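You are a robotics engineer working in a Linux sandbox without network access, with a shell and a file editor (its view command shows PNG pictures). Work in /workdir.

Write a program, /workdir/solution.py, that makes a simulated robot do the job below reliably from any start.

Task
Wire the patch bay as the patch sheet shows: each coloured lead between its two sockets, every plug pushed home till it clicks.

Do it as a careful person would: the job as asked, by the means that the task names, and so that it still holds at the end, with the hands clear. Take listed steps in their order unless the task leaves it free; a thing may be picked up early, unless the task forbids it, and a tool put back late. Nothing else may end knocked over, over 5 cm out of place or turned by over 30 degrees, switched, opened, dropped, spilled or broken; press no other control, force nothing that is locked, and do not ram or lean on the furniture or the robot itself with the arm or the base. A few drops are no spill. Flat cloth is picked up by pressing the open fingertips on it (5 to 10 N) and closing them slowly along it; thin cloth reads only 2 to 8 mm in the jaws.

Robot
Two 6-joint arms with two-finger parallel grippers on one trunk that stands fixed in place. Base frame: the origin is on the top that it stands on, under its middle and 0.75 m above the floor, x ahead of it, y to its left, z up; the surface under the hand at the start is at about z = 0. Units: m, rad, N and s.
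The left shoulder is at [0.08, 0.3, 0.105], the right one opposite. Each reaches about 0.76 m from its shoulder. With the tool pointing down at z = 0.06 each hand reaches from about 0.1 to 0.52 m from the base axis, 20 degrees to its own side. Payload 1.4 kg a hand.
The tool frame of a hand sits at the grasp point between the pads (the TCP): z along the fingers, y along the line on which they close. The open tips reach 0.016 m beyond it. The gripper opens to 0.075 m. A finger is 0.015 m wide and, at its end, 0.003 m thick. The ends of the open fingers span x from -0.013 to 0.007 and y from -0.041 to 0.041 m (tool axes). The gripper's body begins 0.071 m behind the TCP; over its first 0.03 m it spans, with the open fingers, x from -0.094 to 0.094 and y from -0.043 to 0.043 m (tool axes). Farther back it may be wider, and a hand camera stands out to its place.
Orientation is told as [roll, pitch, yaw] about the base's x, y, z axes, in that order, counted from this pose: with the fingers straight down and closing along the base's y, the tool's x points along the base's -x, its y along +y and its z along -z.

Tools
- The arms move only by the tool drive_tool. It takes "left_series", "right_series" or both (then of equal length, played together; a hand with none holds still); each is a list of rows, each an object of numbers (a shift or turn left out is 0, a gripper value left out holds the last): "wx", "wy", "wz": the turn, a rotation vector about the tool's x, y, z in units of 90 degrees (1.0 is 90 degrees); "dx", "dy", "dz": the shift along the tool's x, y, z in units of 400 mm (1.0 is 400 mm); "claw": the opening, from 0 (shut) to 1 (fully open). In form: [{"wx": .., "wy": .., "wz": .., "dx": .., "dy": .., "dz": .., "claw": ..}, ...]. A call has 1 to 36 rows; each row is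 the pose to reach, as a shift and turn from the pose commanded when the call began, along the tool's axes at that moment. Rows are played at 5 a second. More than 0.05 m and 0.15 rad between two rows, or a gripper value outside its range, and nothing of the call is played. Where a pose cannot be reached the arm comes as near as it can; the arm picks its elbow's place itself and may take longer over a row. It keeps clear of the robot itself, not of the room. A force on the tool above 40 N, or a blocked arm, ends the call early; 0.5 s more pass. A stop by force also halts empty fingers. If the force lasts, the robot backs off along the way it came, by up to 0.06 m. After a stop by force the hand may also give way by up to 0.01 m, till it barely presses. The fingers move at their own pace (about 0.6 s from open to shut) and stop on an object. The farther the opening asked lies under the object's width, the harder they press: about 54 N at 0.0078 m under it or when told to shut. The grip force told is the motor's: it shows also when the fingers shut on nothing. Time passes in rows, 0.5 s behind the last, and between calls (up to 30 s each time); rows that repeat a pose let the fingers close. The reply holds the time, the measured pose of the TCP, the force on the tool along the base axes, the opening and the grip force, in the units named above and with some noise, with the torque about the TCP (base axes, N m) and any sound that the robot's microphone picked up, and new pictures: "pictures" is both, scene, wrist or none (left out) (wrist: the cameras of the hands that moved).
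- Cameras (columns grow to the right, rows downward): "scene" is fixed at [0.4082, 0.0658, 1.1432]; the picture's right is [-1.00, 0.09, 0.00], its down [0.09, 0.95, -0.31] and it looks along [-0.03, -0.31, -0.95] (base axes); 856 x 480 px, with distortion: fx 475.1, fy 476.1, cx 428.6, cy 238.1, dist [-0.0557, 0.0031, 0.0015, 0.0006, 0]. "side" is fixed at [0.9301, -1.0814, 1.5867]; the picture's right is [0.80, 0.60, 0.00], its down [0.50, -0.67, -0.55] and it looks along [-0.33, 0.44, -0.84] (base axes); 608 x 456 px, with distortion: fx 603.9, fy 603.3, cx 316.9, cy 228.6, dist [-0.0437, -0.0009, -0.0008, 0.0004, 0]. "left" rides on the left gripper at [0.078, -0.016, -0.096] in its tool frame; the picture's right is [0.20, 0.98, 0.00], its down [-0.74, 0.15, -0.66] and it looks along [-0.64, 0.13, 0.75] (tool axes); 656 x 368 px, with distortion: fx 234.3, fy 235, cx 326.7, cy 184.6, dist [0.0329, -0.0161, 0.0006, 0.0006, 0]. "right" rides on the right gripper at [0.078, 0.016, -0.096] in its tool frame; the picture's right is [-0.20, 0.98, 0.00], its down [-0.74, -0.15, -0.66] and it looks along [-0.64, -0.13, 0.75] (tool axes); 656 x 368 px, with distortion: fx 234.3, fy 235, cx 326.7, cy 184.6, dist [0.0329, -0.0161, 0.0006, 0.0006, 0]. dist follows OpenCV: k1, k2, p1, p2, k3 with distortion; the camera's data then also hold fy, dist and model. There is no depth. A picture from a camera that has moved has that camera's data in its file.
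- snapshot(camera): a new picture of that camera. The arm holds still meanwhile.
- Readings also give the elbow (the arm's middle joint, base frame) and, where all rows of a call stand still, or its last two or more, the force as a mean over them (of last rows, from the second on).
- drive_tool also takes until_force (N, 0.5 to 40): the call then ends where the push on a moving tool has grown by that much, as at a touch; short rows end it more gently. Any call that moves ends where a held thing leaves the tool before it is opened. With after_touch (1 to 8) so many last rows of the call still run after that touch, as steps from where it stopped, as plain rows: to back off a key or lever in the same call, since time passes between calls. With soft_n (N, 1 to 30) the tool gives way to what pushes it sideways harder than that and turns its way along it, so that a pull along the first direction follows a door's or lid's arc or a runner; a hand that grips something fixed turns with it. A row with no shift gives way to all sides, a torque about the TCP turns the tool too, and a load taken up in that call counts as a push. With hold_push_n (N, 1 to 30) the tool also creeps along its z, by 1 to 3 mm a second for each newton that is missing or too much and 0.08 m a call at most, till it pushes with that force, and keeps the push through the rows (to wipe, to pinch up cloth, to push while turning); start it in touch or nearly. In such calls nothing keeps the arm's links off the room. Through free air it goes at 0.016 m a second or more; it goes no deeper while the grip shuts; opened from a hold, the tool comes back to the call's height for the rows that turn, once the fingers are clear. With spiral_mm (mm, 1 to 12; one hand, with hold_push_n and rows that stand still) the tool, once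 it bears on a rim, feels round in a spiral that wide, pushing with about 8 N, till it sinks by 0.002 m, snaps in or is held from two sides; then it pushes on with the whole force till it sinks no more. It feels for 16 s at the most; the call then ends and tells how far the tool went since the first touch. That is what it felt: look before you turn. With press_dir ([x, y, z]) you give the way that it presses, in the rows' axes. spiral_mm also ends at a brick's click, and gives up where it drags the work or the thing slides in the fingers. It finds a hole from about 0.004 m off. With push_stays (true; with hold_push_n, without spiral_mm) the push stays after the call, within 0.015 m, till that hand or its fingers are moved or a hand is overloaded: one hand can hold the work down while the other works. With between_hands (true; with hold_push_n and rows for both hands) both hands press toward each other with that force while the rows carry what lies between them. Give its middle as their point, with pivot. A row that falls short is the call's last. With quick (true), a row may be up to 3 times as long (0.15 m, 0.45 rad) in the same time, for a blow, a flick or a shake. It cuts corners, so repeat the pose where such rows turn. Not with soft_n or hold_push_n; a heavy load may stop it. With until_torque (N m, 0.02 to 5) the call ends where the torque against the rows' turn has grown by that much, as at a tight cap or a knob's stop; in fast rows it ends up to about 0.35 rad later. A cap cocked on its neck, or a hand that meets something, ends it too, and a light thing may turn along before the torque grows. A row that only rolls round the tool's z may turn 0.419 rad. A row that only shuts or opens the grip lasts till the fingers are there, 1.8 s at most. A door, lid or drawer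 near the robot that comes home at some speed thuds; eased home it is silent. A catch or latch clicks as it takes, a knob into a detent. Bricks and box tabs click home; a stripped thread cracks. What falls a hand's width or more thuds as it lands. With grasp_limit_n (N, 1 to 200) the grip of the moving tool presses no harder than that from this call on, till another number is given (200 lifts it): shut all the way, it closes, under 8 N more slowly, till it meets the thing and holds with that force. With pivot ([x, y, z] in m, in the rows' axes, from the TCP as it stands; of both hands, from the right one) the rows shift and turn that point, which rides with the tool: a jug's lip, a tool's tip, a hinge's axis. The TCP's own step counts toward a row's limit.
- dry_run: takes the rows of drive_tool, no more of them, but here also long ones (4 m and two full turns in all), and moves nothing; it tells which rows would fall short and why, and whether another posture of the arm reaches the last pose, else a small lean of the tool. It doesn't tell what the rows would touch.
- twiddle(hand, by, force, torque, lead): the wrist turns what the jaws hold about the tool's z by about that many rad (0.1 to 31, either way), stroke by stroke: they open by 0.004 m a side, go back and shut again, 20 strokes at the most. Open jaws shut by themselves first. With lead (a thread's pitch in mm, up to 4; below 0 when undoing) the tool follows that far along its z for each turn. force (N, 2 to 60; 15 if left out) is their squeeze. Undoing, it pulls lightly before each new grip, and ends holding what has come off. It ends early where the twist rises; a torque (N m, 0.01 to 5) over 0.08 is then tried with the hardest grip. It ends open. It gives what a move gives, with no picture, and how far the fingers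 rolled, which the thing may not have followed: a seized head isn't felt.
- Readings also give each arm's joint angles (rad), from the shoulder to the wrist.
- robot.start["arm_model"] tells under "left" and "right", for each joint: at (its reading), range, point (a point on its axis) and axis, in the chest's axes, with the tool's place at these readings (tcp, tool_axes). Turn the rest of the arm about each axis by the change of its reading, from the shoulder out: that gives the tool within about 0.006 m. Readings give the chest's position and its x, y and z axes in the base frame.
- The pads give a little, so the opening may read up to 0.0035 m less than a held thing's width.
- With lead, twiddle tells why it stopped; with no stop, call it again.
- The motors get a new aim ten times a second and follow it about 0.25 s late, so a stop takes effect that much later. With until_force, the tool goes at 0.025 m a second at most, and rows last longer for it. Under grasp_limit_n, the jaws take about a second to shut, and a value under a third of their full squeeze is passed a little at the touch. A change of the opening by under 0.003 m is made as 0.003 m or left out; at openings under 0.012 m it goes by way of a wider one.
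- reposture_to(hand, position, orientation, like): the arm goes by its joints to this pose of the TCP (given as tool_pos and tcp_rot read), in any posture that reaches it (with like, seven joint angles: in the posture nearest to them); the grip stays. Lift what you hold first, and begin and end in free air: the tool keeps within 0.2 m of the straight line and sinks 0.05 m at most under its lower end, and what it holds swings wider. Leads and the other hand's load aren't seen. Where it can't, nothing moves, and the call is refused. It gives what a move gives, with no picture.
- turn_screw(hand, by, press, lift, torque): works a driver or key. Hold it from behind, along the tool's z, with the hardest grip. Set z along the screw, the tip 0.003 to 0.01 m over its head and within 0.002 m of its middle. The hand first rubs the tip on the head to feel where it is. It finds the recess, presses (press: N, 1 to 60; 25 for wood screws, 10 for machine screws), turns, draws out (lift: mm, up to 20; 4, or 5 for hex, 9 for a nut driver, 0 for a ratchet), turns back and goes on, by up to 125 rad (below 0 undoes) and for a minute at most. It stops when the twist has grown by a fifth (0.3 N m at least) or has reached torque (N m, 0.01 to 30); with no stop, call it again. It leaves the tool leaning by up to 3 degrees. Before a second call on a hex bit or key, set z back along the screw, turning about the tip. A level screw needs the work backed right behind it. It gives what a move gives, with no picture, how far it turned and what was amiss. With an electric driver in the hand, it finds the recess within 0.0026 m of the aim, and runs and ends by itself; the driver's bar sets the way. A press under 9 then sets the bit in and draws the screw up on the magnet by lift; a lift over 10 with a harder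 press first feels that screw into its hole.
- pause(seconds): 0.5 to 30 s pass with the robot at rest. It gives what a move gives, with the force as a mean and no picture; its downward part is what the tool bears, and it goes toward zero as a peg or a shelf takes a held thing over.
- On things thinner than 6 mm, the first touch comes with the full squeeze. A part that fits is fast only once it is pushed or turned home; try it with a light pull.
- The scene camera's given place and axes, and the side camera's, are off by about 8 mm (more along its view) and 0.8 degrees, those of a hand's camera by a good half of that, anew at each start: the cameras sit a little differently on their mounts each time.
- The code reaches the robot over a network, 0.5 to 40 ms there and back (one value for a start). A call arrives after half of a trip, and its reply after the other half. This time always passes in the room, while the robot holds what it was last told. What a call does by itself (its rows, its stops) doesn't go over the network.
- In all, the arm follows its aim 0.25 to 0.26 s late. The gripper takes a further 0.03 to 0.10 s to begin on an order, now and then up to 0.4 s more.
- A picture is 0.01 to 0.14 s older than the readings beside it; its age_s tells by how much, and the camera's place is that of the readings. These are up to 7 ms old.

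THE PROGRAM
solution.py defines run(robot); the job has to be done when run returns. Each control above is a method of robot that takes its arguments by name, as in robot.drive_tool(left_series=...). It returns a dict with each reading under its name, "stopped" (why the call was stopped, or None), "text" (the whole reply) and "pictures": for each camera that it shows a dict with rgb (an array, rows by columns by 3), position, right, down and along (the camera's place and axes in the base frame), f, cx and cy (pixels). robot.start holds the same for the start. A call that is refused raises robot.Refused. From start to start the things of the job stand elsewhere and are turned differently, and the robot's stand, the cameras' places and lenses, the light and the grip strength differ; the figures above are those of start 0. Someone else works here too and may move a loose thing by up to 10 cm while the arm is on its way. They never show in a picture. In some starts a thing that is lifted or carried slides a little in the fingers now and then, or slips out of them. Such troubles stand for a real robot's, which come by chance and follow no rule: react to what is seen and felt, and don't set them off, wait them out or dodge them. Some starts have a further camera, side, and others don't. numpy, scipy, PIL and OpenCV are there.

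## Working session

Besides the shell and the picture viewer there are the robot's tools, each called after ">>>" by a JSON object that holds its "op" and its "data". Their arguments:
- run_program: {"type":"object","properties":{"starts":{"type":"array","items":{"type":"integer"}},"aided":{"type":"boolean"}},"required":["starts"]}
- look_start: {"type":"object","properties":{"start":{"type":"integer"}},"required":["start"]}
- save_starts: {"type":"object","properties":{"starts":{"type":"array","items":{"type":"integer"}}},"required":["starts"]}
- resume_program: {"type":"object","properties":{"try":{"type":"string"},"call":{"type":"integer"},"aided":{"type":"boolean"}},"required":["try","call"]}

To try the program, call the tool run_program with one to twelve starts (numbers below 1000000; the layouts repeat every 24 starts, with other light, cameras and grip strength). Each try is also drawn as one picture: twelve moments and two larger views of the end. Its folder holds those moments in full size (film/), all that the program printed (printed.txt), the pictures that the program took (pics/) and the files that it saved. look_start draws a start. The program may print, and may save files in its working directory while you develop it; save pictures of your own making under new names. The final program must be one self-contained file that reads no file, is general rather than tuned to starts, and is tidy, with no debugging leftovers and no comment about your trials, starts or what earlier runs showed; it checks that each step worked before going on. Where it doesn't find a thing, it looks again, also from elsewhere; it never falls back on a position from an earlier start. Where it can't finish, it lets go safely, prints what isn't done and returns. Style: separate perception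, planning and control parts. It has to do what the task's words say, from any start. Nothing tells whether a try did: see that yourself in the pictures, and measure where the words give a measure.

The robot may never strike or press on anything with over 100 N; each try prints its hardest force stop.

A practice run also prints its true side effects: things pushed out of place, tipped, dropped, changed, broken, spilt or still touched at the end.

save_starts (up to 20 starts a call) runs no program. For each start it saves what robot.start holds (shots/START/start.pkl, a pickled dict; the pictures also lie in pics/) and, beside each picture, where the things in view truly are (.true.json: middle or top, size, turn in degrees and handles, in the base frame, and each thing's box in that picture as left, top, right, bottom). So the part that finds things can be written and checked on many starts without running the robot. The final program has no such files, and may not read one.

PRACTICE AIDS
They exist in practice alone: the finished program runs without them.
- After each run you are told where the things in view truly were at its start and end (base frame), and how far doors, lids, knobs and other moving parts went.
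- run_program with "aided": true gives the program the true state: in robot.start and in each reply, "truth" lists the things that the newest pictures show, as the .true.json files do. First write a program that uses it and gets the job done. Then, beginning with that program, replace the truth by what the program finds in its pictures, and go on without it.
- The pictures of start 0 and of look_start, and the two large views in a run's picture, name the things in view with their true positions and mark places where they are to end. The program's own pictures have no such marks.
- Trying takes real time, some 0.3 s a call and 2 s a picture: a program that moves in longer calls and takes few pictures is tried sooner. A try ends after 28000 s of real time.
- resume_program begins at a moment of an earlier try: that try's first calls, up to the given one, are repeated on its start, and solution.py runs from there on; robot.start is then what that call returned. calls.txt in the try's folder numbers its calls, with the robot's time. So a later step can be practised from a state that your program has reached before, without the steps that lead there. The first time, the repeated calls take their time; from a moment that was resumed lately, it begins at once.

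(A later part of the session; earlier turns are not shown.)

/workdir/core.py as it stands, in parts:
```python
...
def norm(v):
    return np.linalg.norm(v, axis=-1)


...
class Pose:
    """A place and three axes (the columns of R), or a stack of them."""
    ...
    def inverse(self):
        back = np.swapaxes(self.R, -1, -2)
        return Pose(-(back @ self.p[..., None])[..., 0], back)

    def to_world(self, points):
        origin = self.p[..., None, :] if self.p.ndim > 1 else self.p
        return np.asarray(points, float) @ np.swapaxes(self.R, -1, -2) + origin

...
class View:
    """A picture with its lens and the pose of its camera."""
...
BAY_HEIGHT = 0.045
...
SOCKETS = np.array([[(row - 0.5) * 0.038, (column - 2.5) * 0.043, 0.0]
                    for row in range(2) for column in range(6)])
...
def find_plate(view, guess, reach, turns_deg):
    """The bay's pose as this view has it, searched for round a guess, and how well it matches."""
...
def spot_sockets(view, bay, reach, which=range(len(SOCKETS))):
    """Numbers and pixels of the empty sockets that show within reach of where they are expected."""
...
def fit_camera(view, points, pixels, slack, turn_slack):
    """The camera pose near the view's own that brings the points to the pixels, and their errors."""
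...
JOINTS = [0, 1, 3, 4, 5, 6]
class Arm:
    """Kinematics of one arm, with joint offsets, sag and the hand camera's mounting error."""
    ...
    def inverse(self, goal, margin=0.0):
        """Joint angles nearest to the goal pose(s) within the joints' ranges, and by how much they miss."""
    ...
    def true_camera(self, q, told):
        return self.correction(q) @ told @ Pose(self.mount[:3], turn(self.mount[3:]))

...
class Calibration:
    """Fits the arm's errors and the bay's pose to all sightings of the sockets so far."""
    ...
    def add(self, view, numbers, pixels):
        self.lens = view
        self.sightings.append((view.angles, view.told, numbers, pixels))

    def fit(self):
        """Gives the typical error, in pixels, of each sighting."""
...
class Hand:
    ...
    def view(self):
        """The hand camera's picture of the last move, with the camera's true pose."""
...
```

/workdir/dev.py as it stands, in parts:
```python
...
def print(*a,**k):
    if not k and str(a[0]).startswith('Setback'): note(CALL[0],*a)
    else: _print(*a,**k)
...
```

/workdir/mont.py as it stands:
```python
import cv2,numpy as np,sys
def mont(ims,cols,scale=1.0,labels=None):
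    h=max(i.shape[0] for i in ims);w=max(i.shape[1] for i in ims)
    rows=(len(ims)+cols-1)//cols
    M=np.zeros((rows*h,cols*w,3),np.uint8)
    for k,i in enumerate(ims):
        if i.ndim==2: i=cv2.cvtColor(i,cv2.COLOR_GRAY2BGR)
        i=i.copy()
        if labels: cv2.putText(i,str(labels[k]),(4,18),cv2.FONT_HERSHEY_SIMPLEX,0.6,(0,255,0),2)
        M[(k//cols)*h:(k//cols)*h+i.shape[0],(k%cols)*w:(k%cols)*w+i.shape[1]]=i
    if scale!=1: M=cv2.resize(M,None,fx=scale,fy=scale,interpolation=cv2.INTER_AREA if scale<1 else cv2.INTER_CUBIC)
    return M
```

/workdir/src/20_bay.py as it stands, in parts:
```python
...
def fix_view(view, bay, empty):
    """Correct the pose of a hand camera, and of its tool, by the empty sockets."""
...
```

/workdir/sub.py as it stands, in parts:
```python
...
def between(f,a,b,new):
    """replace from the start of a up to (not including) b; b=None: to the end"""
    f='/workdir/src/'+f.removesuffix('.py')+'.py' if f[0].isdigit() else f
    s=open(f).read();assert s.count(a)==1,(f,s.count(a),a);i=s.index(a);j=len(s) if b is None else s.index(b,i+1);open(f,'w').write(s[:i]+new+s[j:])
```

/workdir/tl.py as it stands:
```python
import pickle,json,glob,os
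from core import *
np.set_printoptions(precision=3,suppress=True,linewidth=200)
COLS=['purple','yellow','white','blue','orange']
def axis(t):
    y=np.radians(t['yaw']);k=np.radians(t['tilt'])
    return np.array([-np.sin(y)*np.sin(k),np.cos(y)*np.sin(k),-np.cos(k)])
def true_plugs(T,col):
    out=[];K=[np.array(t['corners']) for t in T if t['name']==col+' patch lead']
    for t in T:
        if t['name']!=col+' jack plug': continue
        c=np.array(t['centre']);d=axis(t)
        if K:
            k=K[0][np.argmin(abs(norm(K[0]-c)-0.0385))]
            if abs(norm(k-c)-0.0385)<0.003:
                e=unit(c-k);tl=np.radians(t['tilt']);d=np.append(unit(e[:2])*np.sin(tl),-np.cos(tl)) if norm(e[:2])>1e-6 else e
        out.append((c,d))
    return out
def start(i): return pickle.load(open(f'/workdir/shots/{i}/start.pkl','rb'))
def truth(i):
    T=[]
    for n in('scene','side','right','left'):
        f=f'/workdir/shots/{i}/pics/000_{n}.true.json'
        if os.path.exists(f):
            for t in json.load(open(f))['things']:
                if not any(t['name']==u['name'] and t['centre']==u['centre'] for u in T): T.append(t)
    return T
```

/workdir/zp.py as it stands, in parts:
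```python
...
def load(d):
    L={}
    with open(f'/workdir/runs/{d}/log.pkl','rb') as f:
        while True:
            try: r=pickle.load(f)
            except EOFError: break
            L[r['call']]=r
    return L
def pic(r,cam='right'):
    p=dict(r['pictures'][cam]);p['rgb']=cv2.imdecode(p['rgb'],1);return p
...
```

```bash
cd /workdir && cat src/10_geometry.py; cat src/70_hand.py
```

```text
"""Wire the patch bay as the patch sheet shows.

Parts: geometry, perception (bay, sheet, plugs), arm model, planning, control, the job.
Units are metres and radians unless a name says otherwise.
"""
import re
from collections import Counter, namedtuple
from itertools import cycle, product

import cv2
import numpy as np
from scipy.optimize import least_squares
from scipy.spatial.transform import Rotation

# =============================================================================
# Geometry
# =============================================================================

UP = np.array([0.0, 0.0, 1.0])
FINGERS_DOWN = np.diag([-1.0, 1.0, -1.0])


def norm(v):
    return np.linalg.norm(v, axis=-1)


def unit(v):
    v = np.asarray(v, float)
    return v / np.maximum(norm(v), 1e-9)[..., None]


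def ramp(x, low, high):
    """0 at low, 1 at high, linear in between."""
    return np.clip((x - low) / (high - low), 0.0, 1.0)


def turn(rotvec):
    rotvec = np.asarray(rotvec, float)
    return Rotation.from_rotvec(rotvec.reshape(-1, 3)).as_matrix().reshape(rotvec.shape + (3,))


def rotvec_of(R):
    return Rotation.from_matrix(R.reshape(-1, 3, 3)).as_rotvec().reshape(R.shape[:-1])


def attitude(heading_deg, tilt_deg=0.0, roll_deg=0.0):
    """Tool axes; a positive tilt lowers the camera and swings the fingers away from it."""
    heading, tilt, roll = (np.radians(angle)[..., None] for angle in (heading_deg, tilt_deg, roll_deg))
    return turn(heading * UP) @ turn(tilt * [0, -1, 0]) @ turn(roll * [1, 0, 0]) @ FINGERS_DOWN


class Pose:
    """A place and three axes (the columns of R), or a stack of them."""

    def __init__(self, p, R=None):
        self.p = np.asarray(p, float)
        self.R = np.eye(3) if R is None else np.asarray(R, float)

    @staticmethod
    def stack(poses):
        return Pose([pose.p for pose in poses], [pose.R for pose in poses])

    @staticmethod
    def placing(own_point, at, R):
        """The pose with axes R that brings its own point to the place at."""
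        p = at - R @ own_point
        return Pose(p, np.broadcast_to(R, p.shape + (3,)))

    def __getitem__(self, index):
        return Pose(self.p[index], self.R[index])

    def __matmul__(self, other):
        return Pose(self.p + (self.R @ other.p[..., None])[..., 0], self.R @ other.R)

    def inverse(self):
        back = np.swapaxes(self.R, -1, -2)
        return Pose(-(back @ self.p[..., None])[..., 0], back)

    def to_world(self, points):
        origin = self.p[..., None, :] if self.p.ndim > 1 else self.p
        return np.asarray(points, float) @ np.swapaxes(self.R, -1, -2) + origin

    def to_own(self, points):
        return (np.asarray(points, float) - self.p) @ self.R

    def shifted(self, step):
        return Pose(self.p + step, self.R)

    def nudged(self, step):
        """Shifted by step[:3] and turned by step[3:], both along the outer axes."""
        return Pose(self.p + step[:3], turn(step[3:]) @ self.R)

    def gap_to(self, other):
        """Distance and angle to another pose."""
        return norm(other.p - self.p), norm(rotvec_of(np.swapaxes(self.R, -1, -2) @ other.R))


class View:
    """A picture with its lens and the pose of its camera."""

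    def __init__(self, picture):
        self.rgb = np.asarray(picture["rgb"])
        u, _, vt = np.linalg.svd(np.column_stack([picture[k] for k in ("right", "down", "along")]))
        self.pose = Pose(picture["position"], u @ vt)
        self.focal = np.array([picture["f"], picture.get("fy", picture["f"])], float)
        self.middle = np.array([picture["cx"], picture["cy"]], float)
        self.dist = np.asarray(picture.get("dist", np.zeros(5)), float)
        self.open = np.ones(self.rgb.shape[:2], np.float32)
        self.logs = np.log(self.rgb.astype(np.float32) + 6)
        self.grey = np.log(self.rgb.mean(axis=2, dtype=np.float32) + 12)
        self.channels = {}

    def project(self, points, pose=None):
        """Pixels of the points; far outside the picture for points that the lens can't see."""
        own = (pose or self.pose).to_own(points)
        depth = np.maximum(own[..., 2], 1e-4)
        x, y = own[..., 0] / depth, own[..., 1] / depth
        r2 = np.minimum(x * x + y * y, 3.5)
        k1, k2, p1, p2, k3 = self.dist
        gain = 1 + r2 * (k1 + r2 * (k2 + r2 * k3))
        bent = np.stack([x * gain + 2 * p1 * np.clip(x * y, -2, 2) + p2 * (r2 + 2 * np.minimum(x * x, r2)),
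                         y * gain + 2 * p2 * np.clip(x * y, -2, 2) + p1 * (r2 + 2 * np.minimum(y * y, r2))], -1)
        return np.clip(bent * self.focal + self.middle, -2e4, 2e4)

    def sample(self, image, points):
        """Values of an image of this view where the points are seen."""
        return sample_image(image, self.project(points))

    def blank_out(self, corners):
        """Mark what a convex thing with these corners hides."""
        shares = np.linspace(0, 1, 12)[:, None, None, None]
        edges = (shares * corners[:, None] + (1 - shares) * corners).reshape(-1, 3)
        own = self.pose.to_own(edges)
        edges = edges[norm(own[:, :2]) < 1.85 * own[:, 2]]
        if len(edges) > 2:
            cv2.fillConvexPoly(self.open, cv2.convexHull(self.project(edges).astype(np.int32)), 0.0)


def sample_image(image, pixels):
    """Interpolated values at the pixels; 0 outside the image."""
    flat = pixels.reshape(-1, 2).astype(np.float32)
    padded = np.vstack([flat, np.zeros((-len(flat) % 512, 2), np.float32)]).reshape(-1, 512, 2)
    values = cv2.remap(image, padded, None, cv2.INTER_LINEAR, borderMode=cv2.BORDER_CONSTANT)
    return values.reshape((-1,) + image.shape[2:])[:len(flat)].reshape(pixels.shape[:-1] + image.shape[2:])


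def plane_grid(half_x, half_y, cell):
    """Points of a grid in the plane z = 0: rows along x, columns along y."""
    nx, ny = round(half_x / cell), round(half_y / cell)
    x, y = np.meshgrid(np.arange(-nx, nx + 1) * cell, np.arange(-ny, ny + 1) * cell, indexing="ij")
    return np.stack([x, y, np.zeros_like(x)], -1)


def peak_of(scores):
    """Height of the highest peak, and its offset in cells from the middle of the scores."""
    i, j = np.unravel_index(np.argmax(scores), scores.shape)
    place = np.array([i, j], float)
    if 0 < i < scores.shape[0] - 1 and 0 < j < scores.shape[1] - 1:
        for axis, (before, at, after) in enumerate((scores[i - 1:i + 2, j], scores[i, j - 1:j + 2])):
            place[axis] += 0.5 * (before - after) / min(before + after - 2 * at, -1e-9)
    return float(scores[i, j]), place - (np.array(scores.shape) - 1) / 2


# =============================================================================
# Control: one hand
# =============================================================================

class Trouble(Exception):
    """A step did not work out."""


def interpolate(start, goals, step, angle_step):
    """Poses that lead from the start through the goals in steps no longer than given."""
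    poses = []
    for goal in goals:
        distance, angle = start.gap_to(goal)
        count = max(1, int(np.ceil(max(distance / step, angle / angle_step))))
        swing = rotvec_of(start.R.T @ goal.R)
        poses += [Pose(start.p + part * (goal.p - start.p), start.R @ turn(part * swing))
                  for part in np.arange(1, count + 1) / count]
        start = goal
    return poses


def calmed(path, rows=4):
    """The path averaged over one swing of a hanging plug, so that it leaves the plug still."""
    path = path[:1] * (rows - 2) + path + path[-1:] * (rows - 1)
    parts = [Pose.stack(path[i:i + rows]) for i in range(len(path) - rows + 1)]
    return [Pose(part.p.mean(axis=0), Rotation.from_matrix(part.R).mean().as_matrix()) for part in parts]


class Hand:
    """Drives one arm. Goals are true poses of the tool; the arm model turns them into commands."""

    MOST_ROWS = 36

    def __init__(self, robot, side):
        self.robot, self.side = robot, side
        self.arm = Arm(robot.start, side)
        self.reply = robot.start
        self.command = self.reading
        self.heard, self.seen = "", None

    def read(self, name):
        return self.reply[f"{self.side}_{name}"]

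    @property
    def angles(self):
        return np.array(self.read("joint angles"))[JOINTS]

    @property
    def reading(self):
        return Pose(self.read("tool_pos"), Rotation.from_euler("xyz", self.read("tcp_rot")).as_matrix() @ FINGERS_DOWN)

    @property
    def pose(self):
        """Where the tool truly is."""
        return self.arm.correction(self.angles) @ self.reading

    @property
    def aim(self):
        """Where the tool would truly come to rest in free air."""
        return self.arm.correction(self.angles) @ self.command

    @property
    def width(self):
        return self.read("width")

    def held_back(self, limit):
        """Whether something has stopped the last move, or keeps the hand farther than the limit off its aim."""
        return bool(self.reply.get("stopped")) or norm(self.command.p - self.reading.p) > limit

    def move(self, *goals, step=0.04, angle_step=0.13, rest=0, claw=None, calm=False, **options):
        """Go through the goals, then rest for some rows. Tells whether no stop came between."""
        path = interpolate(self.aim, goals, step, angle_step) if goals else []
        path = calmed([self.aim] + path) if calm else path
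        readings = list(self.arm.reading_for(Pose.stack(path))) if path else []
        readings = interpolate(self.command, readings, 0.048, 0.145) if path else [self.command]
        readings += readings[-1:] * rest
        pictures = options.pop("pictures", "none")
        while readings:
            part, readings = readings[:self.MOST_ROWS], readings[self.MOST_ROWS:]
            if not self.play(part, claw, pictures="none" if readings else pictures, **options):
                return False
        return True

    def play(self, readings, claw, **options):
        rows = []
        for reading in readings:
            own = self.command.inverse() @ reading
            values = np.concatenate([own.p / 0.4, rotvec_of(own.R) / (np.pi / 2)])
            rows.append(dict(zip(("dx", "dy", "dz", "wx", "wy", "wz"), values.tolist())))
            if claw is not None:
                rows[-1]["claw"] = float(claw)
        self.reply = self.robot.drive_tool(**{f"{self.side}_series": rows}, **options)
        self.heard += str(self.reply.get("heard") or "")
        short = re.search(r"row (\d+): .*?short by ([\d.]+) m and ([\d.]+) rad", self.reply["text"])
        whole = not self.reply["stopped"] and not short
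        if whole:
            self.command = readings[-1]
        elif not self.reply["stopped"]:
            before, row = ([self.command] + readings)[int(short[1]) - 1:int(short[1]) + 1]
            line = Pose.stack([before] + interpolate(before, [row], 0.0005, 0.002))
            distance, angle = line.gap_to(row)
            self.command = line[np.argmin(abs(distance - float(short[2])) + 0.1 * abs(angle - float(short[3])))]
        else:
            self.command = self.reading
        return whole

    def look(self, *goals, **options):
        """Go through the goals and take a picture at rest."""
        self.move(*goals, **{"rest": 1, **options}, pictures="wrist")
        if self.side not in self.reply["pictures"]:
            self.move(pictures="wrist")
        return self.view()

    def view(self):
        """The hand camera's picture of the last move, with the camera's true pose."""
        view = View(self.reply["pictures"][self.side])
        view.told, view.angles = view.pose, self.angles
        view.pose = self.arm.true_camera(view.angles, view.told)
        view.tool = view.reckoned = self.pose
        self.seen = view
        return view
```

```bash
cd /workdir && cat zp.py && cat > t86.py <<'EOF'
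from zp import *
import time
S=pickle.load(open('surveys.pkl','rb'))
def wview(arm,r):
    v=View(pic(r,'right'));v.told=v.pose;v.angles=np.array(r['right_joint angles'])[JOINTS]
    v.pose=arm.true_camera(v.angles,v.told);return v
rows=[]
for d,L in S.items():
    arm=Arm(L[0],'right');guess=Pose([0.3,arm.points[0][1],BAY_HEIGHT])
    k=min(k for k in L if k and 'scene' in L[k]['pictures'])
    bay,sc=find_plate(View(pic(L[k],'scene')),guess,0.25,range(-30,31,3))
    ks=[j for j in sorted(L) if j>k and 'right' in L[j]['pictures']][:5]
    if not ks: continue
    v=wview(arm,L[ks[0]])
    t=time.time()
    a,sa=find_plate(v,bay,0.04,[-3,0,3]);b,sb=find_plate(v,bay,0.08,[-6,-3,0,3,6])
    t=time.time()-t
    # rivals one column off
    riv=[find_plate(v,Pose(b.to_world([0,s*0.043,0]),b.R),0.008,[-3,0,3])[1] for s in(-1,1)]
    e=(b.p-bay.p)[:2]*1000
    print(d,ks,e.round(),round(sa,2),round(sb,2),np.round(riv,2),'DIFF' if norm(a.p-b.p)>0.01 else '',round(t,2))
EOF
timeout 550 python3 t86.py
```

```text
import sys,pickle
from tl import *
from mont import mont
def load(d):
    L={}
    with open(f'/workdir/runs/{d}/log.pkl','rb') as f:
        while True:
            try: r=pickle.load(f)
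            except EOFError: break
            L[r['call']]=r
    return L
def pic(r,cam='right'):
    p=dict(r['pictures'][cam]);p['rgb']=cv2.imdecode(p['rgb'],1);return p
def armof(L,k,arm0=None):
    arm=arm0 or Arm(L[0],'right');arm.offsets,arm.mount,arm.shift=L[k]['cal'];return arm
def wview(L,k,arm=None):
    arm=armof(L,k,arm);r=L[k];v=View(pic(r));v.told=v.pose;v.angles=np.array(r['right_joint angles'])[JOINTS]
    v.pose=arm.true_camera(v.angles,v.told);v.tool=v.reckoned=arm.correction(v.angles)@Pose(r['right_tool_pos'],Rotation.from_euler('xyz',r['right_tcp_rot']).as_matrix()@FINGERS_DOWN);return v
def draw(v,P,im,s=1):
    for p in P:
        eye=v.pose.p-p.middle;n=unit(np.cross(p.axis,eye))
        for a,b,r in ((SHOULDER,SHAFT,BARREL_RADIUS),(SHAFT,TIP,SHAFT_RADIUS)):
            q=v.project(np.array([p.at(a)+r*n,p.at(b)+r*n,p.at(b)-r*n,p.at(a)-r*n]));cv2.polylines(im,[np.round(((q+0.5)*s-0.5)*16).astype(np.int32)],True,(0,255,0),1,cv2.LINE_AA,4)
063_start7220 [4, 5, 6, 7, 8] [ -7. -27.] 0.27 0.27 [0.22 0.27]  0.06
061_start7210 [4, 5, 6, 7, 8] [  3. -20.] 0.4 0.4 [0.37 0.34]  0.05
061_start7208 [4, 5, 6, 7, 8] [-10.   1.] 0.43 0.43 [0.29 0.27]  0.06
053_start4821 [4, 5, 6, 7, 8] [ 4. -9.] 0.32 0.32 [0.3  0.29]  0.05
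053_start4816 [4, 5, 6, 7, 8] [-0.  2.] 0.51 0.51 [0.41 0.33]  0.06
053_start4815 [4, 5, 6, 7, 8] [-1. -6.] 0.48 0.48 [0.37 0.33]  0.05
053_start4811 [4, 5, 6, 7, 8] [-7.  5.] 0.41 0.41 [0.25 0.25]  0.06
053_start4809 [4, 5, 6, 7, 8] [-5. -7.] 0.46 0.46 [0.34 0.29]  0.05
053_start4808 [4, 5, 6, 7, 8] [-0. -8.] 0.33 0.33 [0.24 0.27]  0.06
053_start4807 [6, 7, 8, 9, 10] [-10. -10.] 0.41 0.41 [0.34 0.27]  0.05
053_start4806 [4, 5, 6, 7, 8] [-6. -8.] 0.4 0.4 [0.28 0.25]  0.06
053_start4802 [4, 5, 6, 7, 8] [11. 18.] 0.42 0.54 [0.37 0.38]  0.05
053_start4801 [4, 5, 6, 7, 8] [  0. -12.] 0.37 0.37 [0.3  0.27]  0.06
053_start3010 [4, 5, 6, 7, 8] [-9.  0.] 0.38 0.38 [0.26 0.2 ]  0.06
053_start3005 [4, 5, 6, 7, 8] [27. -4.] 0.73 0.73 [0.52 0.54]  0.06
052_start3023 [6, 7, 8, 9, 10] [ -9. -26.] 0.32 0.32 [0.25 0.18]  0.05
052_start3022 [6, 7, 8, 9, 10] [23.  5.] 0.53 0.53 [0.46 0.42]  0.06
052_start3019 [4, 5, 6, 7, 8] [-9. 29.] 0.32 0.32 [0.28 0.24]  0.05
052_start3012 [4, 5, 6, 7, 8] [-17.  14.] 0.26 0.26 [0.19 0.17]  0.06
052_start3011 [4, 5, 6, 7, 8] [0. 2.] 0.49 0.49 [0.33 0.31]  0.05
052_start3009 [4, 5, 6, 7, 8] [ 3. -9.] 0.49 0.49 [0.34 0.31]  0.06
052_start3007 [6, 7, 8, 9, 10] [-3. -7.] 0.34 0.34 [0.27 0.22]  0.05
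052_start3006 [4, 5, 6, 7, 8] [17. 11.] 0.5 0.5 [0.43 0.41]  0.06
052_start3003 [4, 5, 6, 7, 8] [ 4. -1.] 0.52 0.52 [0.39 0.32]  0.05
052_start3001 [4, 5, 6, 7, 8] [-15.   2.] 0.32 0.32 [0.25 0.18]  0.06
051_start43 [4, 5, 6, 7, 8] [-17. -25.] 0.36 0.36 [0.29 0.25]  0.05
051_start3015 [6, 7, 8, 9, 10] [-1. -9.] 0.53 0.53 [0.4  0.36]  0.06
051_start3002 [4, 5, 6, 7, 8] [-4.  5.] 0.31 0.33 [0.19 0.24]  0.05
051_start2419 [4, 5, 6, 7, 8] [-13.  38.] 0.32 0.32 [0.24 0.2 ]  0.06
046_start3021 [4, 5, 6, 7, 8] [ 18. -12.] 0.37 0.37 [0.34 0.27]  0.05
046_start3020 [4, 5, 6, 7, 8] [19.  3.] 0.6 0.6 [0.42 0.39]  0.06
046_start3018 [4, 5, 6, 7, 8] [13.  3.] 0.61 0.61 [0.42 0.37]  0.05
046_start3017 [4, 5, 6, 7, 8] [ 7. -8.] 0.48 0.48 [0.42 0.37]  0.06
046_start3016 [4, 5, 6, 7, 8] [10. 20.] 0.39 0.39 [0.3  0.26]  0.05
046_start3014 [4, 5, 6, 7, 8] [-3. -6.] 0.4 0.4 [0.34 0.23]  0.06
046_start3013 [4, 5, 6, 7, 8] [-10.   9.] 0.35 0.35 [0.24 0.19]  0.05
046_start3008 [4, 5, 6, 7, 8] [9. 7.] 0.45 0.45 [0.4  0.35]  0.06
046_start3004 [4, 5, 6, 7, 8] [ 8. 19.] 0.5 0.5 [0.42 0.36]  0.05
046_start3000 [4, 5, 6, 7, 8] [-21. -10.] 0.38 0.38 [0.26 0.21]  0.06
045_start1020 [6, 7, 8, 9, 10] [-16.   6.] 0.29 0.29 [0.19 0.17]  0.05
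045_start1019 [4, 5, 6, 7, 8] [-9. 11.] 0.38 0.38 [0.25 0.25]  0.06
045_start1018 [4, 5, 6, 7, 8] [-19.  10.] 0.35 0.35 [0.25 0.17]  0.05
045_start1017 [4, 5, 6, 7, 8] [14.  1.] 0.59 0.59 [0.43 0.37]  0.06
045_start1016 [4, 5, 6, 7, 8] [11. 11.] 0.58 0.58 [0.39 0.38]  0.05
045_start1014 [4, 5, 6, 7, 8] [4. 3.] 0.53 0.53 [0.41 0.36]  0.06
045_start1013 [4, 5, 6, 7, 8] [-8. 12.] 0.4 0.4 [0.25 0.25]  0.05
045_start1012 [4, 5, 6, 7, 8] [15. -8.] 0.62 0.62 [0.5  0.45]  0.06
045_start1011 [4, 5, 6, 7, 8] [ 16. -14.] 0.44 0.44 [0.32 0.27]  0.05
045_start1010 [4, 5, 6, 7, 8] [18. 40.] 0.44 0.52 [0.38 0.39]  0.06
045_start1009 [4, 5, 6, 7, 8] [-1. 24.] 0.4 0.4 [0.31 0.23]  0.05
044_start46 [4, 5, 6, 7, 8] [ 0. -8.] 0.37 0.37 [0.3  0.25]  0.06
044_start2422 [4, 5, 6, 7, 8] [ 7. -1.] 0.55 0.55 [0.36 0.33]  0.05
043_start2421 [4, 5, 6, 7, 8] [23.  8.] 0.49 0.53 [0.43 0.39]  0.06
043_start2415 [4, 5, 6, 7, 8] [-2. 22.] 0.47 0.47 [0.35 0.29]  0.05
043_start2414 [4, 5, 6, 7, 8] [-16.   6.] 0.29 0.29 [0.25 0.19]  0.05
043_start2413 [4, 5, 6, 7, 8] [12.  3.] 0.57 0.57 [0.44 0.39]  0.05
043_start2412 [6, 7, 8, 9, 10] [5. 1.] 0.49 0.49 [0.38 0.33]  0.05
043_start2410 [4, 5, 6, 7, 8] [-24.   2.] 0.28 0.28 [0.26 0.18]  0.05
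043_start2408 [4, 5, 6, 7, 8] [  6. -16.] 0.6 0.6 [0.42 0.42]  0.05
043_start2407 [4, 5, 6, 7, 8] [ -9. -13.] 0.35 0.35 [0.32 0.26]  0.05
043_start2405 [4, 5, 6, 7, 8] [20.  3.] 0.57 0.57 [0.42 0.44]  0.05
043_start2401 [4, 5, 6, 7, 8] [16. -2.] 0.6 0.6 [0.46 0.38]  0.05
039_start47 [4, 5, 6, 7, 8] [ -2. -14.] 0.46 0.46 [0.35 0.28]  0.05
039_start41 [4, 5, 6, 7, 8] [-13. -18.] 0.33 0.33 [0.26 0.18]  0.05
039_start40 [4, 5, 6, 7, 8] [-6. -4.] 0.41 0.41 [0.35 0.28]  0.06
039_start35 [4, 5, 6, 7, 8] [ -3. -16.] 0.44 0.44 [0.35 0.31]  0.05
039_start33 [4, 5, 6, 7, 8] [23. -6.] 0.7 0.7 [0.5  0.47]  0.06
039_start31 [6, 7, 8, 9, 10] [ 11. -16.] 0.48 0.48 [0.4  0.34]  0.05
039_start30 [4, 5, 6, 7, 8] [-13.  -7.] 0.37 0.37 [0.3  0.24]  0.05
039_start28 [4, 5, 6, 7, 8] [1. 0.] 0.44 0.44 [0.35 0.29]  0.05
039_start27 [4, 5, 6, 7, 8] [24.  6.] 0.33 0.33 [0.23 0.2 ]  0.05
039_start26 [4, 5, 6, 7, 8] [-6.  2.] 0.32 0.39 [0.26 0.29]  0.05
039_start25 [4, 5, 6, 7, 8] [-6. -5.] 0.41 0.41 [0.31 0.23]  0.05
037_start5 [4, 5, 6, 7, 8] [-7. -8.] 0.43 0.43 [0.3  0.28]  0.05
037_start14 [4, 5, 6, 7, 8] [-8. -7.] 0.37 0.37 [0.31 0.2 ]  0.06
036_start23 [4, 5, 6, 7, 8] [-19. -11.] 0.45 0.45 [0.32 0.26]  0.05
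036_start22 [4, 5, 6, 7, 8] [11. -0.] 0.57 0.57 [0.41 0.38]  0.06
036_start21 [4, 5, 6, 7, 8] [-11. -14.] 0.31 0.33 [0.29 0.22]  0.05
036_start20 [4, 5, 6, 7, 8] [  0. -17.] 0.47 0.47 [0.4  0.34]  0.06
036_start19 [4, 5, 6, 7, 8] [-29.  18.] 0.36 0.36 [0.25 0.2 ]  0.05
036_start18 [4, 5, 6, 7, 8] [-6.  5.] 0.38 0.38 [0.27 0.21]  0.06
036_start17 [4, 5, 6, 7, 8] [13. -1.] 0.53 0.53 [0.44 0.33]  0.05
036_start16 [4, 5, 6, 7, 8] [-7. 17.] 0.35 0.35 [0.32 0.25]  0.06
036_start15 [6, 7, 8, 9, 10] [ -4. -20.] 0.38 0.48 [0.34 0.3 ]  0.05
036_start13 [4, 5, 6, 7, 8] [-7.  7.] 0.41 0.41 [0.26 0.25]  0.05
036_start12 [6, 7, 8, 9, 10] [ 1. 11.] 0.34 0.34 [0.23 0.24]  0.05
036_start11 [4, 5, 6, 7, 8] [-4.  5.] 0.38 0.38 [0.29 0.26]  0.05
034_start8 [4, 5, 6, 7, 8] [-8. -7.] 0.33 0.33 [0.28 0.24]  0.05
034_start7 [4, 5, 6, 7, 8] [ -1. -15.] 0.37 0.37 [0.3  0.23]  0.06
034_start10 [6, 7, 8, 9, 10] [-17. -11.] 0.32 0.32 [0.28 0.22]  0.05
031_start4 [4, 5, 6, 7, 8] [-8.  6.] 0.38 0.38 [0.24 0.2 ]  0.06
031_start3 [4, 5, 6, 7, 8] [-6. -5.] 0.45 0.45 [0.34 0.26]  0.05
031_start2 [4, 5, 6, 7, 8] [ 5. 17.] 0.36 0.44 [0.28 0.31]  0.06
031_start1 [4, 5, 6, 7, 8] [-6. -8.] 0.27 0.27 [0.21 0.21]  0.05
030_start9 [4, 5, 6, 7, 8] [8. 0.] 0.58 0.58 [0.45 0.38]  0.06
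030_start6 [4, 5, 6, 7, 8] [11. 12.] 0.61 0.61 [0.43 0.4 ]  0.05
030_start0 [4, 5, 6, 7, 8] [-8. 15.] 0.32 0.32 [0.26 0.22]  0.05
```

```bash
cd /workdir && cat > t87.py <<'EOF'
from zp import *
import time
S=pickle.load(open('surveys.pkl','rb'))
def wview(arm,r):
    v=View(pic(r,'right'));v.told=v.pose;v.angles=np.array(r['right_joint angles'])[JOINTS]
    v.pose=arm.true_camera(v.angles,v.told);return v
def lock(view,bay):
    for reach in (0.008, 0.004, 0.002):
        numbers, pixels = spot_sockets(view, bay, reach)
        if len(numbers) < 4:
            break
        view.pose, errors = fit_camera(view, bay.to_world(SOCKETS[numbers]), pixels, 0.01, 0.05)
        numbers, pixels = numbers[errors < 0.6], pixels[errors < 0.6]
    return numbers,pixels
out=[]
for d,L in S.items():
    arm=Arm(L[0],'right');guess=Pose([0.3,arm.points[0][1],BAY_HEIGHT])
    k=min(k for k in L if k and 'scene' in L[k]['pictures'])
    bay,sc=find_plate(View(pic(L[k],'scene')),guess,0.25,range(-30,31,3))
    ks=[j for j in sorted(L) if j>k and 'right' in L[j]['pictures']][:5]
    v=wview(arm,L[ks[0]]);told=v.pose
    t=time.time()
    seen,sb=find_plate(v,bay,0.06,[-6,-3,0,3,6])
    res=[]
    for c in (-1,0,1):
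        v.pose=bay@Pose([0,c*0.043,0])@seen.inverse()@told
        n,p=lock(v,bay)
        res.append((len(n),round(find_plate(v,bay,0.003,[0])[1],2)))
    out.append(res)
    print(d[4:],res,round(time.time()-t,1))
EOF
timeout 550 python3 t87.py
```

```text
start7220 [(7, 0.4), (6, 0.27), (5, 0.18)] 0.2
start7210 [(9, 0.4), (11, 0.61), (10, 0.43)] 0.2
start7208 [(6, 0.26), (8, 0.44), (7, 0.28)] 0.2
start4821 [(7, 0.37), (9, 0.58), (9, 0.43)] 0.2
start4816 [(8, 0.37), (10, 0.58), (9, 0.42)] 0.2
start4815 [(7, 0.36), (9, 0.56), (8, 0.4)] 0.2
start4811 [(6, 0.27), (8, 0.45), (7, 0.28)] 0.2
start4809 [(5, 0.29), (7, 0.49), (7, 0.35)] 0.2
start4808 [(10, 0.4), (12, 0.61), (10, 0.42)] 0.2
start4807 [(7, 0.32), (9, 0.54), (8, 0.38)] 0.2
start4806 [(7, 0.33), (8, 0.53), (8, 0.36)] 0.2
start4802 [(10, 0.39), (11, 0.64), (9, 0.43)] 0.2
start4801 [(6, 0.29), (7, 0.48), (8, 0.28)] 0.2
start3010 [(6, 0.24), (8, 0.44), (7, 0.3)] 0.2
start3005 [(10, 0.54), (12, 0.75), (10, 0.54)] 0.2
start3023 [(7, 0.28), (9, 0.5), (8, 0.35)] 0.2
start3022 [(10, 0.49), (12, 0.72), (10, 0.52)] 0.2
start3019 [(6, 0.25), (7, 0.43), (6, 0.27)] 0.2
start3012 [(6, 0.22), (8, 0.4), (7, 0.27)] 0.2
start3011 [(9, 0.36), (11, 0.56), (10, 0.38)] 0.2
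start3009 [(9, 0.38), (11, 0.6), (9, 0.44)] 0.2
start3007 [(8, 0.39), (10, 0.61), (9, 0.43)] 0.2
start3006 [(9, 0.44), (11, 0.65), (10, 0.46)] 0.2
start3003 [(8, 0.39), (10, 0.61), (9, 0.44)] 0.2
start3001 [(6, 0.22), (8, 0.4), (7, 0.24)] 0.2
start43 [(6, 0.26), (8, 0.45), (7, 0.29)] 0.2
start3015 [(8, 0.39), (10, 0.59), (9, 0.43)] 0.2
start3002 [(6, 0.27), (8, 0.49), (7, 0.31)] 0.2
start2419 [(4, 0.19), (6, 0.37), (5, 0.23)] 0.2
start3021 [(9, 0.44), (11, 0.66), (10, 0.49)] 0.2
start3020 [(10, 0.45), (12, 0.68), (10, 0.5)] 0.2
start3018 [(9, 0.42), (10, 0.65), (9, 0.47)] 0.2
start3017 [(10, 0.43), (12, 0.65), (10, 0.48)] 0.2
start3016 [(9, 0.38), (11, 0.61), (10, 0.43)] 0.2
start3014 [(8, 0.35), (10, 0.55), (9, 0.38)] 0.2
start3013 [(6, 0.23), (8, 0.43), (7, 0.28)] 0.2
start3008 [(7, 0.37), (9, 0.58), (9, 0.4)] 0.2
start3004 [(9, 0.37), (10, 0.6), (9, 0.43)] 0.2
start3000 [(5, 0.24), (7, 0.43), (6, 0.3)] 0.2
start1020 [(6, 0.22), (8, 0.41), (7, 0.28)] 0.2
start1019 [(6, 0.25), (8, 0.42), (7, 0.26)] 0.2
start1018 [(5, 0.21), (7, 0.38), (6, 0.26)] 0.2
start1017 [(10, 0.43), (12, 0.67), (10, 0.49)] 0.2
start1016 [(10, 0.44), (12, 0.66), (10, 0.48)] 0.2
start1014 [(7, 0.38), (9, 0.59), (8, 0.42)] 0.2
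start1013 [(6, 0.25), (8, 0.47), (7, 0.3)] 0.2
start1012 [(10, 0.46), (12, 0.69), (10, 0.5)] 0.2
start1011 [(8, 0.38), (9, 0.59), (7, 0.41)] 0.2
start1010 [(10, 0.43), (12, 0.67), (10, 0.47)] 0.2
start1009 [(5, 0.24), (7, 0.44), (6, 0.29)] 0.2Traceback (most recent call last):
  File "/workdir/t87.py", line 21, in <module>
    v=wview(arm,L[ks[0]]);told=v.pose
                  ~~^^^
IndexError: list index out of range
```

```bash
cd /workdir && cat sub.py && cat > p68.py <<'EOF'
from sub import *
between('20_bay','def survey_sockets(view, bay):','def fix_view(view, bay, empty):','''def settle_on_sockets(view, bay):
    """Move the view's pose till the sockets show where they belong. Gives their numbers and pixels."""
    for reach in (0.008, 0.004, 0.002):
        numbers, pixels = spot_sockets(view, bay, reach)
        if len(numbers) < 4:
            break
        view.pose, errors = fit_camera(view, bay.to_world(SOCKETS[numbers]), pixels, 0.01, 0.05)
        numbers, pixels = numbers[errors < 0.6], pixels[errors < 0.6]
    return numbers, pixels


def survey_sockets(view, bay):
    """Numbers and pixels of the sockets in a view whose pose may be off by centimetres.

    The sockets also fit a column to either side, so the plate's outline has to tell these matches apart.
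    """
    told, matches = view.pose, []
    seen, _ = find_plate(view, bay, 0.06, range(-6, 7, 3))
    for columns in (-1, 0, 1):
        view.pose = bay @ Pose(columns * (SOCKETS[1] - SOCKETS[0])) @ seen.inverse() @ told
        sighting = settle_on_sockets(view, bay)
        matches.append((find_plate(view, bay, 0.003, [0])[1], sighting))
    view.pose = told
    _, (rival, _), (score, sighting) = sorted(matches, key=lambda match: match[0])
    return sighting if score > max(0.25, rival + 0.05) and len(sighting[0]) >= 5 else None


''')
EOF
python3 p68.py; python3 build.py; grep -n "def fix_view" -B3 src/20_bay.py
cat > t88.py <<'EOF'
from zp import *
import time
S=pickle.load(open('surveys.pkl','rb'))
def wview(arm,r):
    v=View(pic(r,'right'));v.told=v.pose;v.angles=np.array(r['right_joint angles'])[JOINTS]
    v.pose=arm.true_camera(v.angles,v.told);return v
for d,L in S.items():
    arm=Arm(L[0],'right');guess=Pose([0.3,arm.points[0][1],BAY_HEIGHT])
    k=min(k for k in L if k and 'scene' in L[k]['pictures'])
    bay,sc=find_plate(View(pic(L[k],'scene')),guess,0.25,range(-30,31,3))
    ks=[j for j in sorted(L) if j>k and 'right' in L[j]['pictures']][:5]
    if not ks: continue
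    c=Calibration(arm,bay);res=[];ns=[]
    for j in ks:
        v=wview(arm,L[j]);s=survey_sockets(v,c.bay)
        ns.append(len(s[0]) if s else None)
        if s: c.add(v,*s);res.append(c.fit().max().round(1))
    print(d[9:],*ns,'|',*res,'|',*(c.bay.p[:2]*1000).round().astype(int),round(float(norm(c.values)),1))
EOF
timeout 550 python3 t88.py | column -c 200
```

```text
def sub(f,old,new):
    f='/workdir/src/'+f.removesuffix('.py')+'.py' if f[0].isdigit() else f
    s=open(f).read();assert s.count(old)==1,(f,s.count(old),old[:60]);open(f,'w').write(s.replace(old,new))
def between(f,a,b,new):
    """replace from the start of a up to (not including) b; b=None: to the end"""
    f='/workdir/src/'+f.removesuffix('.py')+'.py' if f[0].isdigit() else f
    s=open(f).read();assert s.count(a)==1,(f,s.count(a),a);i=s.index(a);j=len(s) if b is None else s.index(b,i+1);open(f,'w').write(s[:i]+new+s[j:])
undefined: []
98-    return sighting if score > max(0.25, rival + 0.05) and len(sighting[0]) >= 5 else None
99-
100-
101:def fix_view(view, bay, empty):bash: column: command not found
```

```bash
cd /workdir && timeout 550 python3 t88.py | paste - - 
```

```text
7220 7 11 11 None 5 | 0.3 0.2 0.2 0.4 | 289 -290 2.4	7210 11 10 9 12 8 | 0.2 0.2 0.4 0.5 0.6 | 290 -291 2.8
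7208 8 9 12 12 6 | 0.1 0.2 0.3 0.4 0.4 | 289 -240 2.1	4821 9 10 10 12 8 | 0.2 0.2 0.4 0.4 0.4 | 291 -292 2.7
4816 10 11 12 12 6 | 0.3 0.2 0.4 0.6 0.7 | 289 -291 1.8	4815 9 11 10 12 7 | 0.1 0.2 0.3 0.6 0.6 | 289 -290 1.7
4811 8 10 12 12 6 | 0.2 0.2 0.4 0.6 0.6 | 290 -288 2.4	4809 7 9 11 12 7 | 0.1 0.2 0.4 0.3 0.6 | 291 -289 2.0
4808 12 11 12 12 8 | 0.1 0.2 0.3 0.3 0.4 | 290 -241 3.0	4807 9 10 9 10 8 | 0.4 0.2 0.4 0.4 0.4 | 290 -291 2.6
4806 8 10 11 12 6 | 0.2 0.3 0.3 0.3 0.3 | 290 -290 1.9	4802 11 11 11 12 8 | 0.2 0.2 0.4 0.4 0.4 | 290 -288 3.5
4801 7 9 12 12 6 | 0.2 0.2 0.4 0.5 0.9 | 288 -292 2.4	3010 8 10 11 12 7 | 0.2 0.2 0.4 0.8 0.9 | 290 -290 2.4
3005 12 10 12 12 7 | 0.1 0.2 0.4 0.4 0.5 | 290 -290 2.3	3023 9 11 11 12 7 | 0.2 0.2 0.2 0.3 0.4 | 289 -291 2.6
3022 12 8 12 12 7 | 0.1 0.2 0.4 0.4 0.5 | 289 -289 2.8	3019 7 8 12 12 6 | 0.2 0.2 0.4 0.4 0.5 | 289 -290 2.7
3012 8 11 12 12 7 | 0.2 0.3 0.3 0.4 0.6 | 290 -290 2.2	3011 11 8 11 12 7 | 0.3 0.3 0.4 0.4 0.5 | 290 -288 2.5
3009 11 10 8 12 8 | 0.2 0.2 0.3 0.3 0.4 | 290 -289 2.1	3007 10 12 11 11 7 | 0.3 0.3 0.3 0.5 0.4 | 289 -292 3.3
3006 11 11 11 12 6 | 0.2 0.2 0.4 0.3 0.4 | 289 -290 2.2	3003 10 11 11 12 7 | 0.2 0.2 0.3 0.5 0.5 | 290 -292 2.6
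3001 8 7 11 12 6 | 0.3 0.3 0.5 1.0 1.0 | 289 -292 3.2	43 8 11 11 12 8 | 0.2 0.2 0.4 0.6 0.8 | 290 -290 3.3
3015 10 11 12 12 7 | 0.2 0.1 0.2 0.5 0.6 | 289 -290 2.3	3002 8 10 9 12 7 | 0.2 0.2 0.4 0.5 0.6 | 290 -289 3.0
2419 6 8 12 12 7 | 0.2 0.4 0.4 0.4 0.4 | 290 -289 3.1	3021 11 11 12 12 7 | 0.2 0.1 0.3 0.5 0.7 | 291 -291 3.0
3020 12 11 12 12 8 | 0.2 0.3 0.5 0.9 1.0 | 290 -290 3.9	3018 10 11 11 12 8 | 0.1 0.2 0.3 0.3 0.3 | 290 -291 2.0
3017 12 11 10 12 8 | 0.2 0.2 0.2 0.3 0.5 | 290 -292 2.6	3016 11 11 11 12 7 | 0.3 0.3 0.3 0.5 0.5 | 288 -291 2.5
3014 10 10 12 12 8 | 0.4 0.3 0.3 0.5 0.7 | 290 -293 2.7	3013 8 10 11 12 8 | 0.1 0.2 0.4 0.6 0.7 | 291 -289 1.5
3008 9 9 10 12 6 | 0.2 0.2 0.2 0.4 0.4 | 290 -240 2.2	3004 10 8 9 12 7 | 0.2 0.3 0.5 0.7 0.7 | 288 -290 1.9
3000 7 9 12 12 6 | 0.2 0.2 0.4 0.4 0.4 | 289 -291 1.6	1020 8 8 10 12 6 | 0.2 0.2 0.4 0.4 0.4 | 289 -290 2.6
1019 8 11 11 12 7 | 0.2 0.2 0.6 0.7 0.8 | 289 -289 2.4	1018 7 9 11 12 8 | 0.2 0.2 0.3 0.4 0.4 | 289 -290 2.1
1017 12 11 12 12 7 | 0.1 0.2 0.3 0.3 0.4 | 291 -291 2.1	1016 12 11 12 12 6 | 0.1 0.2 0.2 0.3 0.6 | 289 -239 2.1
1014 9 11 12 12 7 | 0.1 0.3 0.3 0.4 0.4 | 289 -291 1.5	1013 8 10 12 12 7 | 0.1 0.2 0.3 0.3 0.5 | 289 -290 2.1
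1012 12 9 12 12 7 | 0.2 0.2 0.3 0.4 0.4 | 291 -291 2.4	1011 9 10 10 12 8 | 0.3 0.4 0.3 0.3 0.7 | 291 -292 3.1
1010 12 7 12 12 6 | 0.2 0.2 0.3 0.4 0.4 | 290 -288 3.3	1009 7 10 11 12 7 | 0.3 0.2 0.3 0.5 0.5 | 291 -292 3.0
46 9 7 10 12 8 | 0.3 0.3 0.6 0.6 0.6 | 290 -288 2.5	2422 10 9 11 12 8 | 0.2 0.2 0.4 0.5 0.6 | 290 -290 2.3
2421 12 10 12 12 7 | 0.1 0.2 0.4 0.3 0.5 | 290 -292 2.9	2415 9 11 11 12 7 | 0.2 0.2 0.3 0.3 0.3 | 290 -290 2.5
2414 8 9 10 12 8 | 0.5 0.3 0.5 0.8 0.8 | 290 -292 3.5	2413 12 11 11 12 7 | 0.1 0.2 0.3 0.4 0.7 | 290 -290 2.0
2412 9 11 12 12 7 | 0.1 0.2 0.5 0.8 1.4 | 290 -290 2.4	2410 7 11 11 12 5 | 0.3 0.4 0.3 0.6 0.6 | 290 -290 2.3
2408 12 11 12 12 8 | 0.2 0.1 0.4 0.5 0.5 | 290 -240 2.5	2407 8 11 11 11 6 | 0.4 0.2 0.4 0.4 0.6 | 289 -292 2.6
2405 11 9 10 12 7 | 0.3 0.3 0.4 0.4 0.6 | 290 -290 2.7	2401 11 11 12 12 7 | 0.2 0.2 0.3 0.6 0.7 | 290 -291 2.2
47 9 11 12 12 7 | 0.2 0.2 0.3 0.5 0.5 | 290 -290 2.4	41 8 10 11 12 8 | 0.3 0.3 0.4 0.6 0.7 | 290 -292 3.1
40 10 10 11 12 7 | 0.3 0.2 0.4 0.6 0.7 | 288 -291 2.2	35 10 7 10 12 6 | 0.3 0.2 0.4 0.7 0.7 | 290 -289 2.3
33 12 10 12 12 7 | 0.2 0.2 0.3 0.3 0.3 | 291 -290 1.8	31 8 11 11 11 6 | 0.4 0.3 0.3 0.3 0.5 | 290 -291 2.6
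30 8 11 11 12 6 | 0.1 0.1 0.3 0.4 0.4 | 290 -290 2.1	28 8 8 9 12 8 | 0.1 0.2 0.5 0.6 0.6 | 291 -290 2.6
27 6 11 11 12 7 | 0.3 0.2 0.3 0.7 0.6 | 289 -292 2.8	26 7 8 10 12 7 | 0.2 0.3 0.4 0.7 0.8 | 289 -288 2.8
25 8 9 12 12 6 | 0.2 0.2 0.4 0.7 0.7 | 290 -292 2.6	5 9 9 10 12 8 | 0.3 0.3 0.3 0.5 0.7 | 289 -290 2.4
14 8 11 12 12 6 | 0.4 0.3 0.4 0.4 0.4 | 289 -293 2.6	23 8 11 11 12 7 | 0.2 0.2 0.3 0.3 0.3 | 289 -291 1.8
22 10 9 11 12 7 | 0.2 0.3 0.3 0.3 0.7 | 289 -289 2.6	21 8 11 11 12 8 | 0.2 0.2 0.4 0.4 0.5 | 290 -292 2.3
20 10 11 9 12 8 | 0.2 0.2 0.3 0.7 0.9 | 289 -290 2.0	19 6 8 11 12 6 | 0.1 0.3 0.4 0.4 0.5 | 290 -289 2.6
18 8 11 11 12 7 | 0.2 0.2 0.4 0.4 0.5 | 291 -290 2.5	17 12 8 12 12 8 | 0.2 0.3 0.3 0.3 0.5 | 289 -293 3.0
16 8 10 11 12 6 | 0.3 0.3 0.4 0.4 0.5 | 289 -290 2.0	15 10 11 10 12 8 | 0.2 0.2 0.3 0.4 0.6 | 290 -291 2.2
13 8 8 11 12 8 | 0.1 0.2 0.3 0.5 0.6 | 290 -289 2.2	12 9 11 11 12 7 | 0.2 0.2 0.3 0.4 0.4 | 290 -291 2.4
11 8 11 11 12 7 | 0.3 0.2 0.4 0.9 1.0 | 291 -289 2.3	8 7 8 11 12 6 | 0.2 0.3 0.4 0.4 0.4 | 290 -240 3.1
7 11 10 12 11 8 | 0.3 0.3 0.3 0.6 0.8 | 289 -291 3.2	10 8 11 11 12 6 | 0.2 0.2 0.5 0.4 0.6 | 289 -292 2.1
4 8 10 11 12 8 | 0.1 0.2 0.3 0.4 0.4 | 290 -290 2.9	3 8 9 10 12 8 | 0.2 0.4 0.3 0.7 0.9 | 289 -292 2.7
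2 10 9 12 12 7 | 0.2 0.2 0.3 0.4 0.5 | 290 -288 2.9	1 7 8 11 12 6 | 0.1 0.2 0.4 0.4 0.7 | 288 -292 2.5
9 12 11 11 12 8 | 0.1 0.2 0.3 0.3 0.6 | 290 -291 2.4	6 11 11 12 12 7 | 0.2 0.1 0.3 0.6 0.5 | 290 -291 2.0
0 8 9 10 12 7 | 0.2 0.2 0.3 0.4 0.7 | 289 -291 1.7	
```

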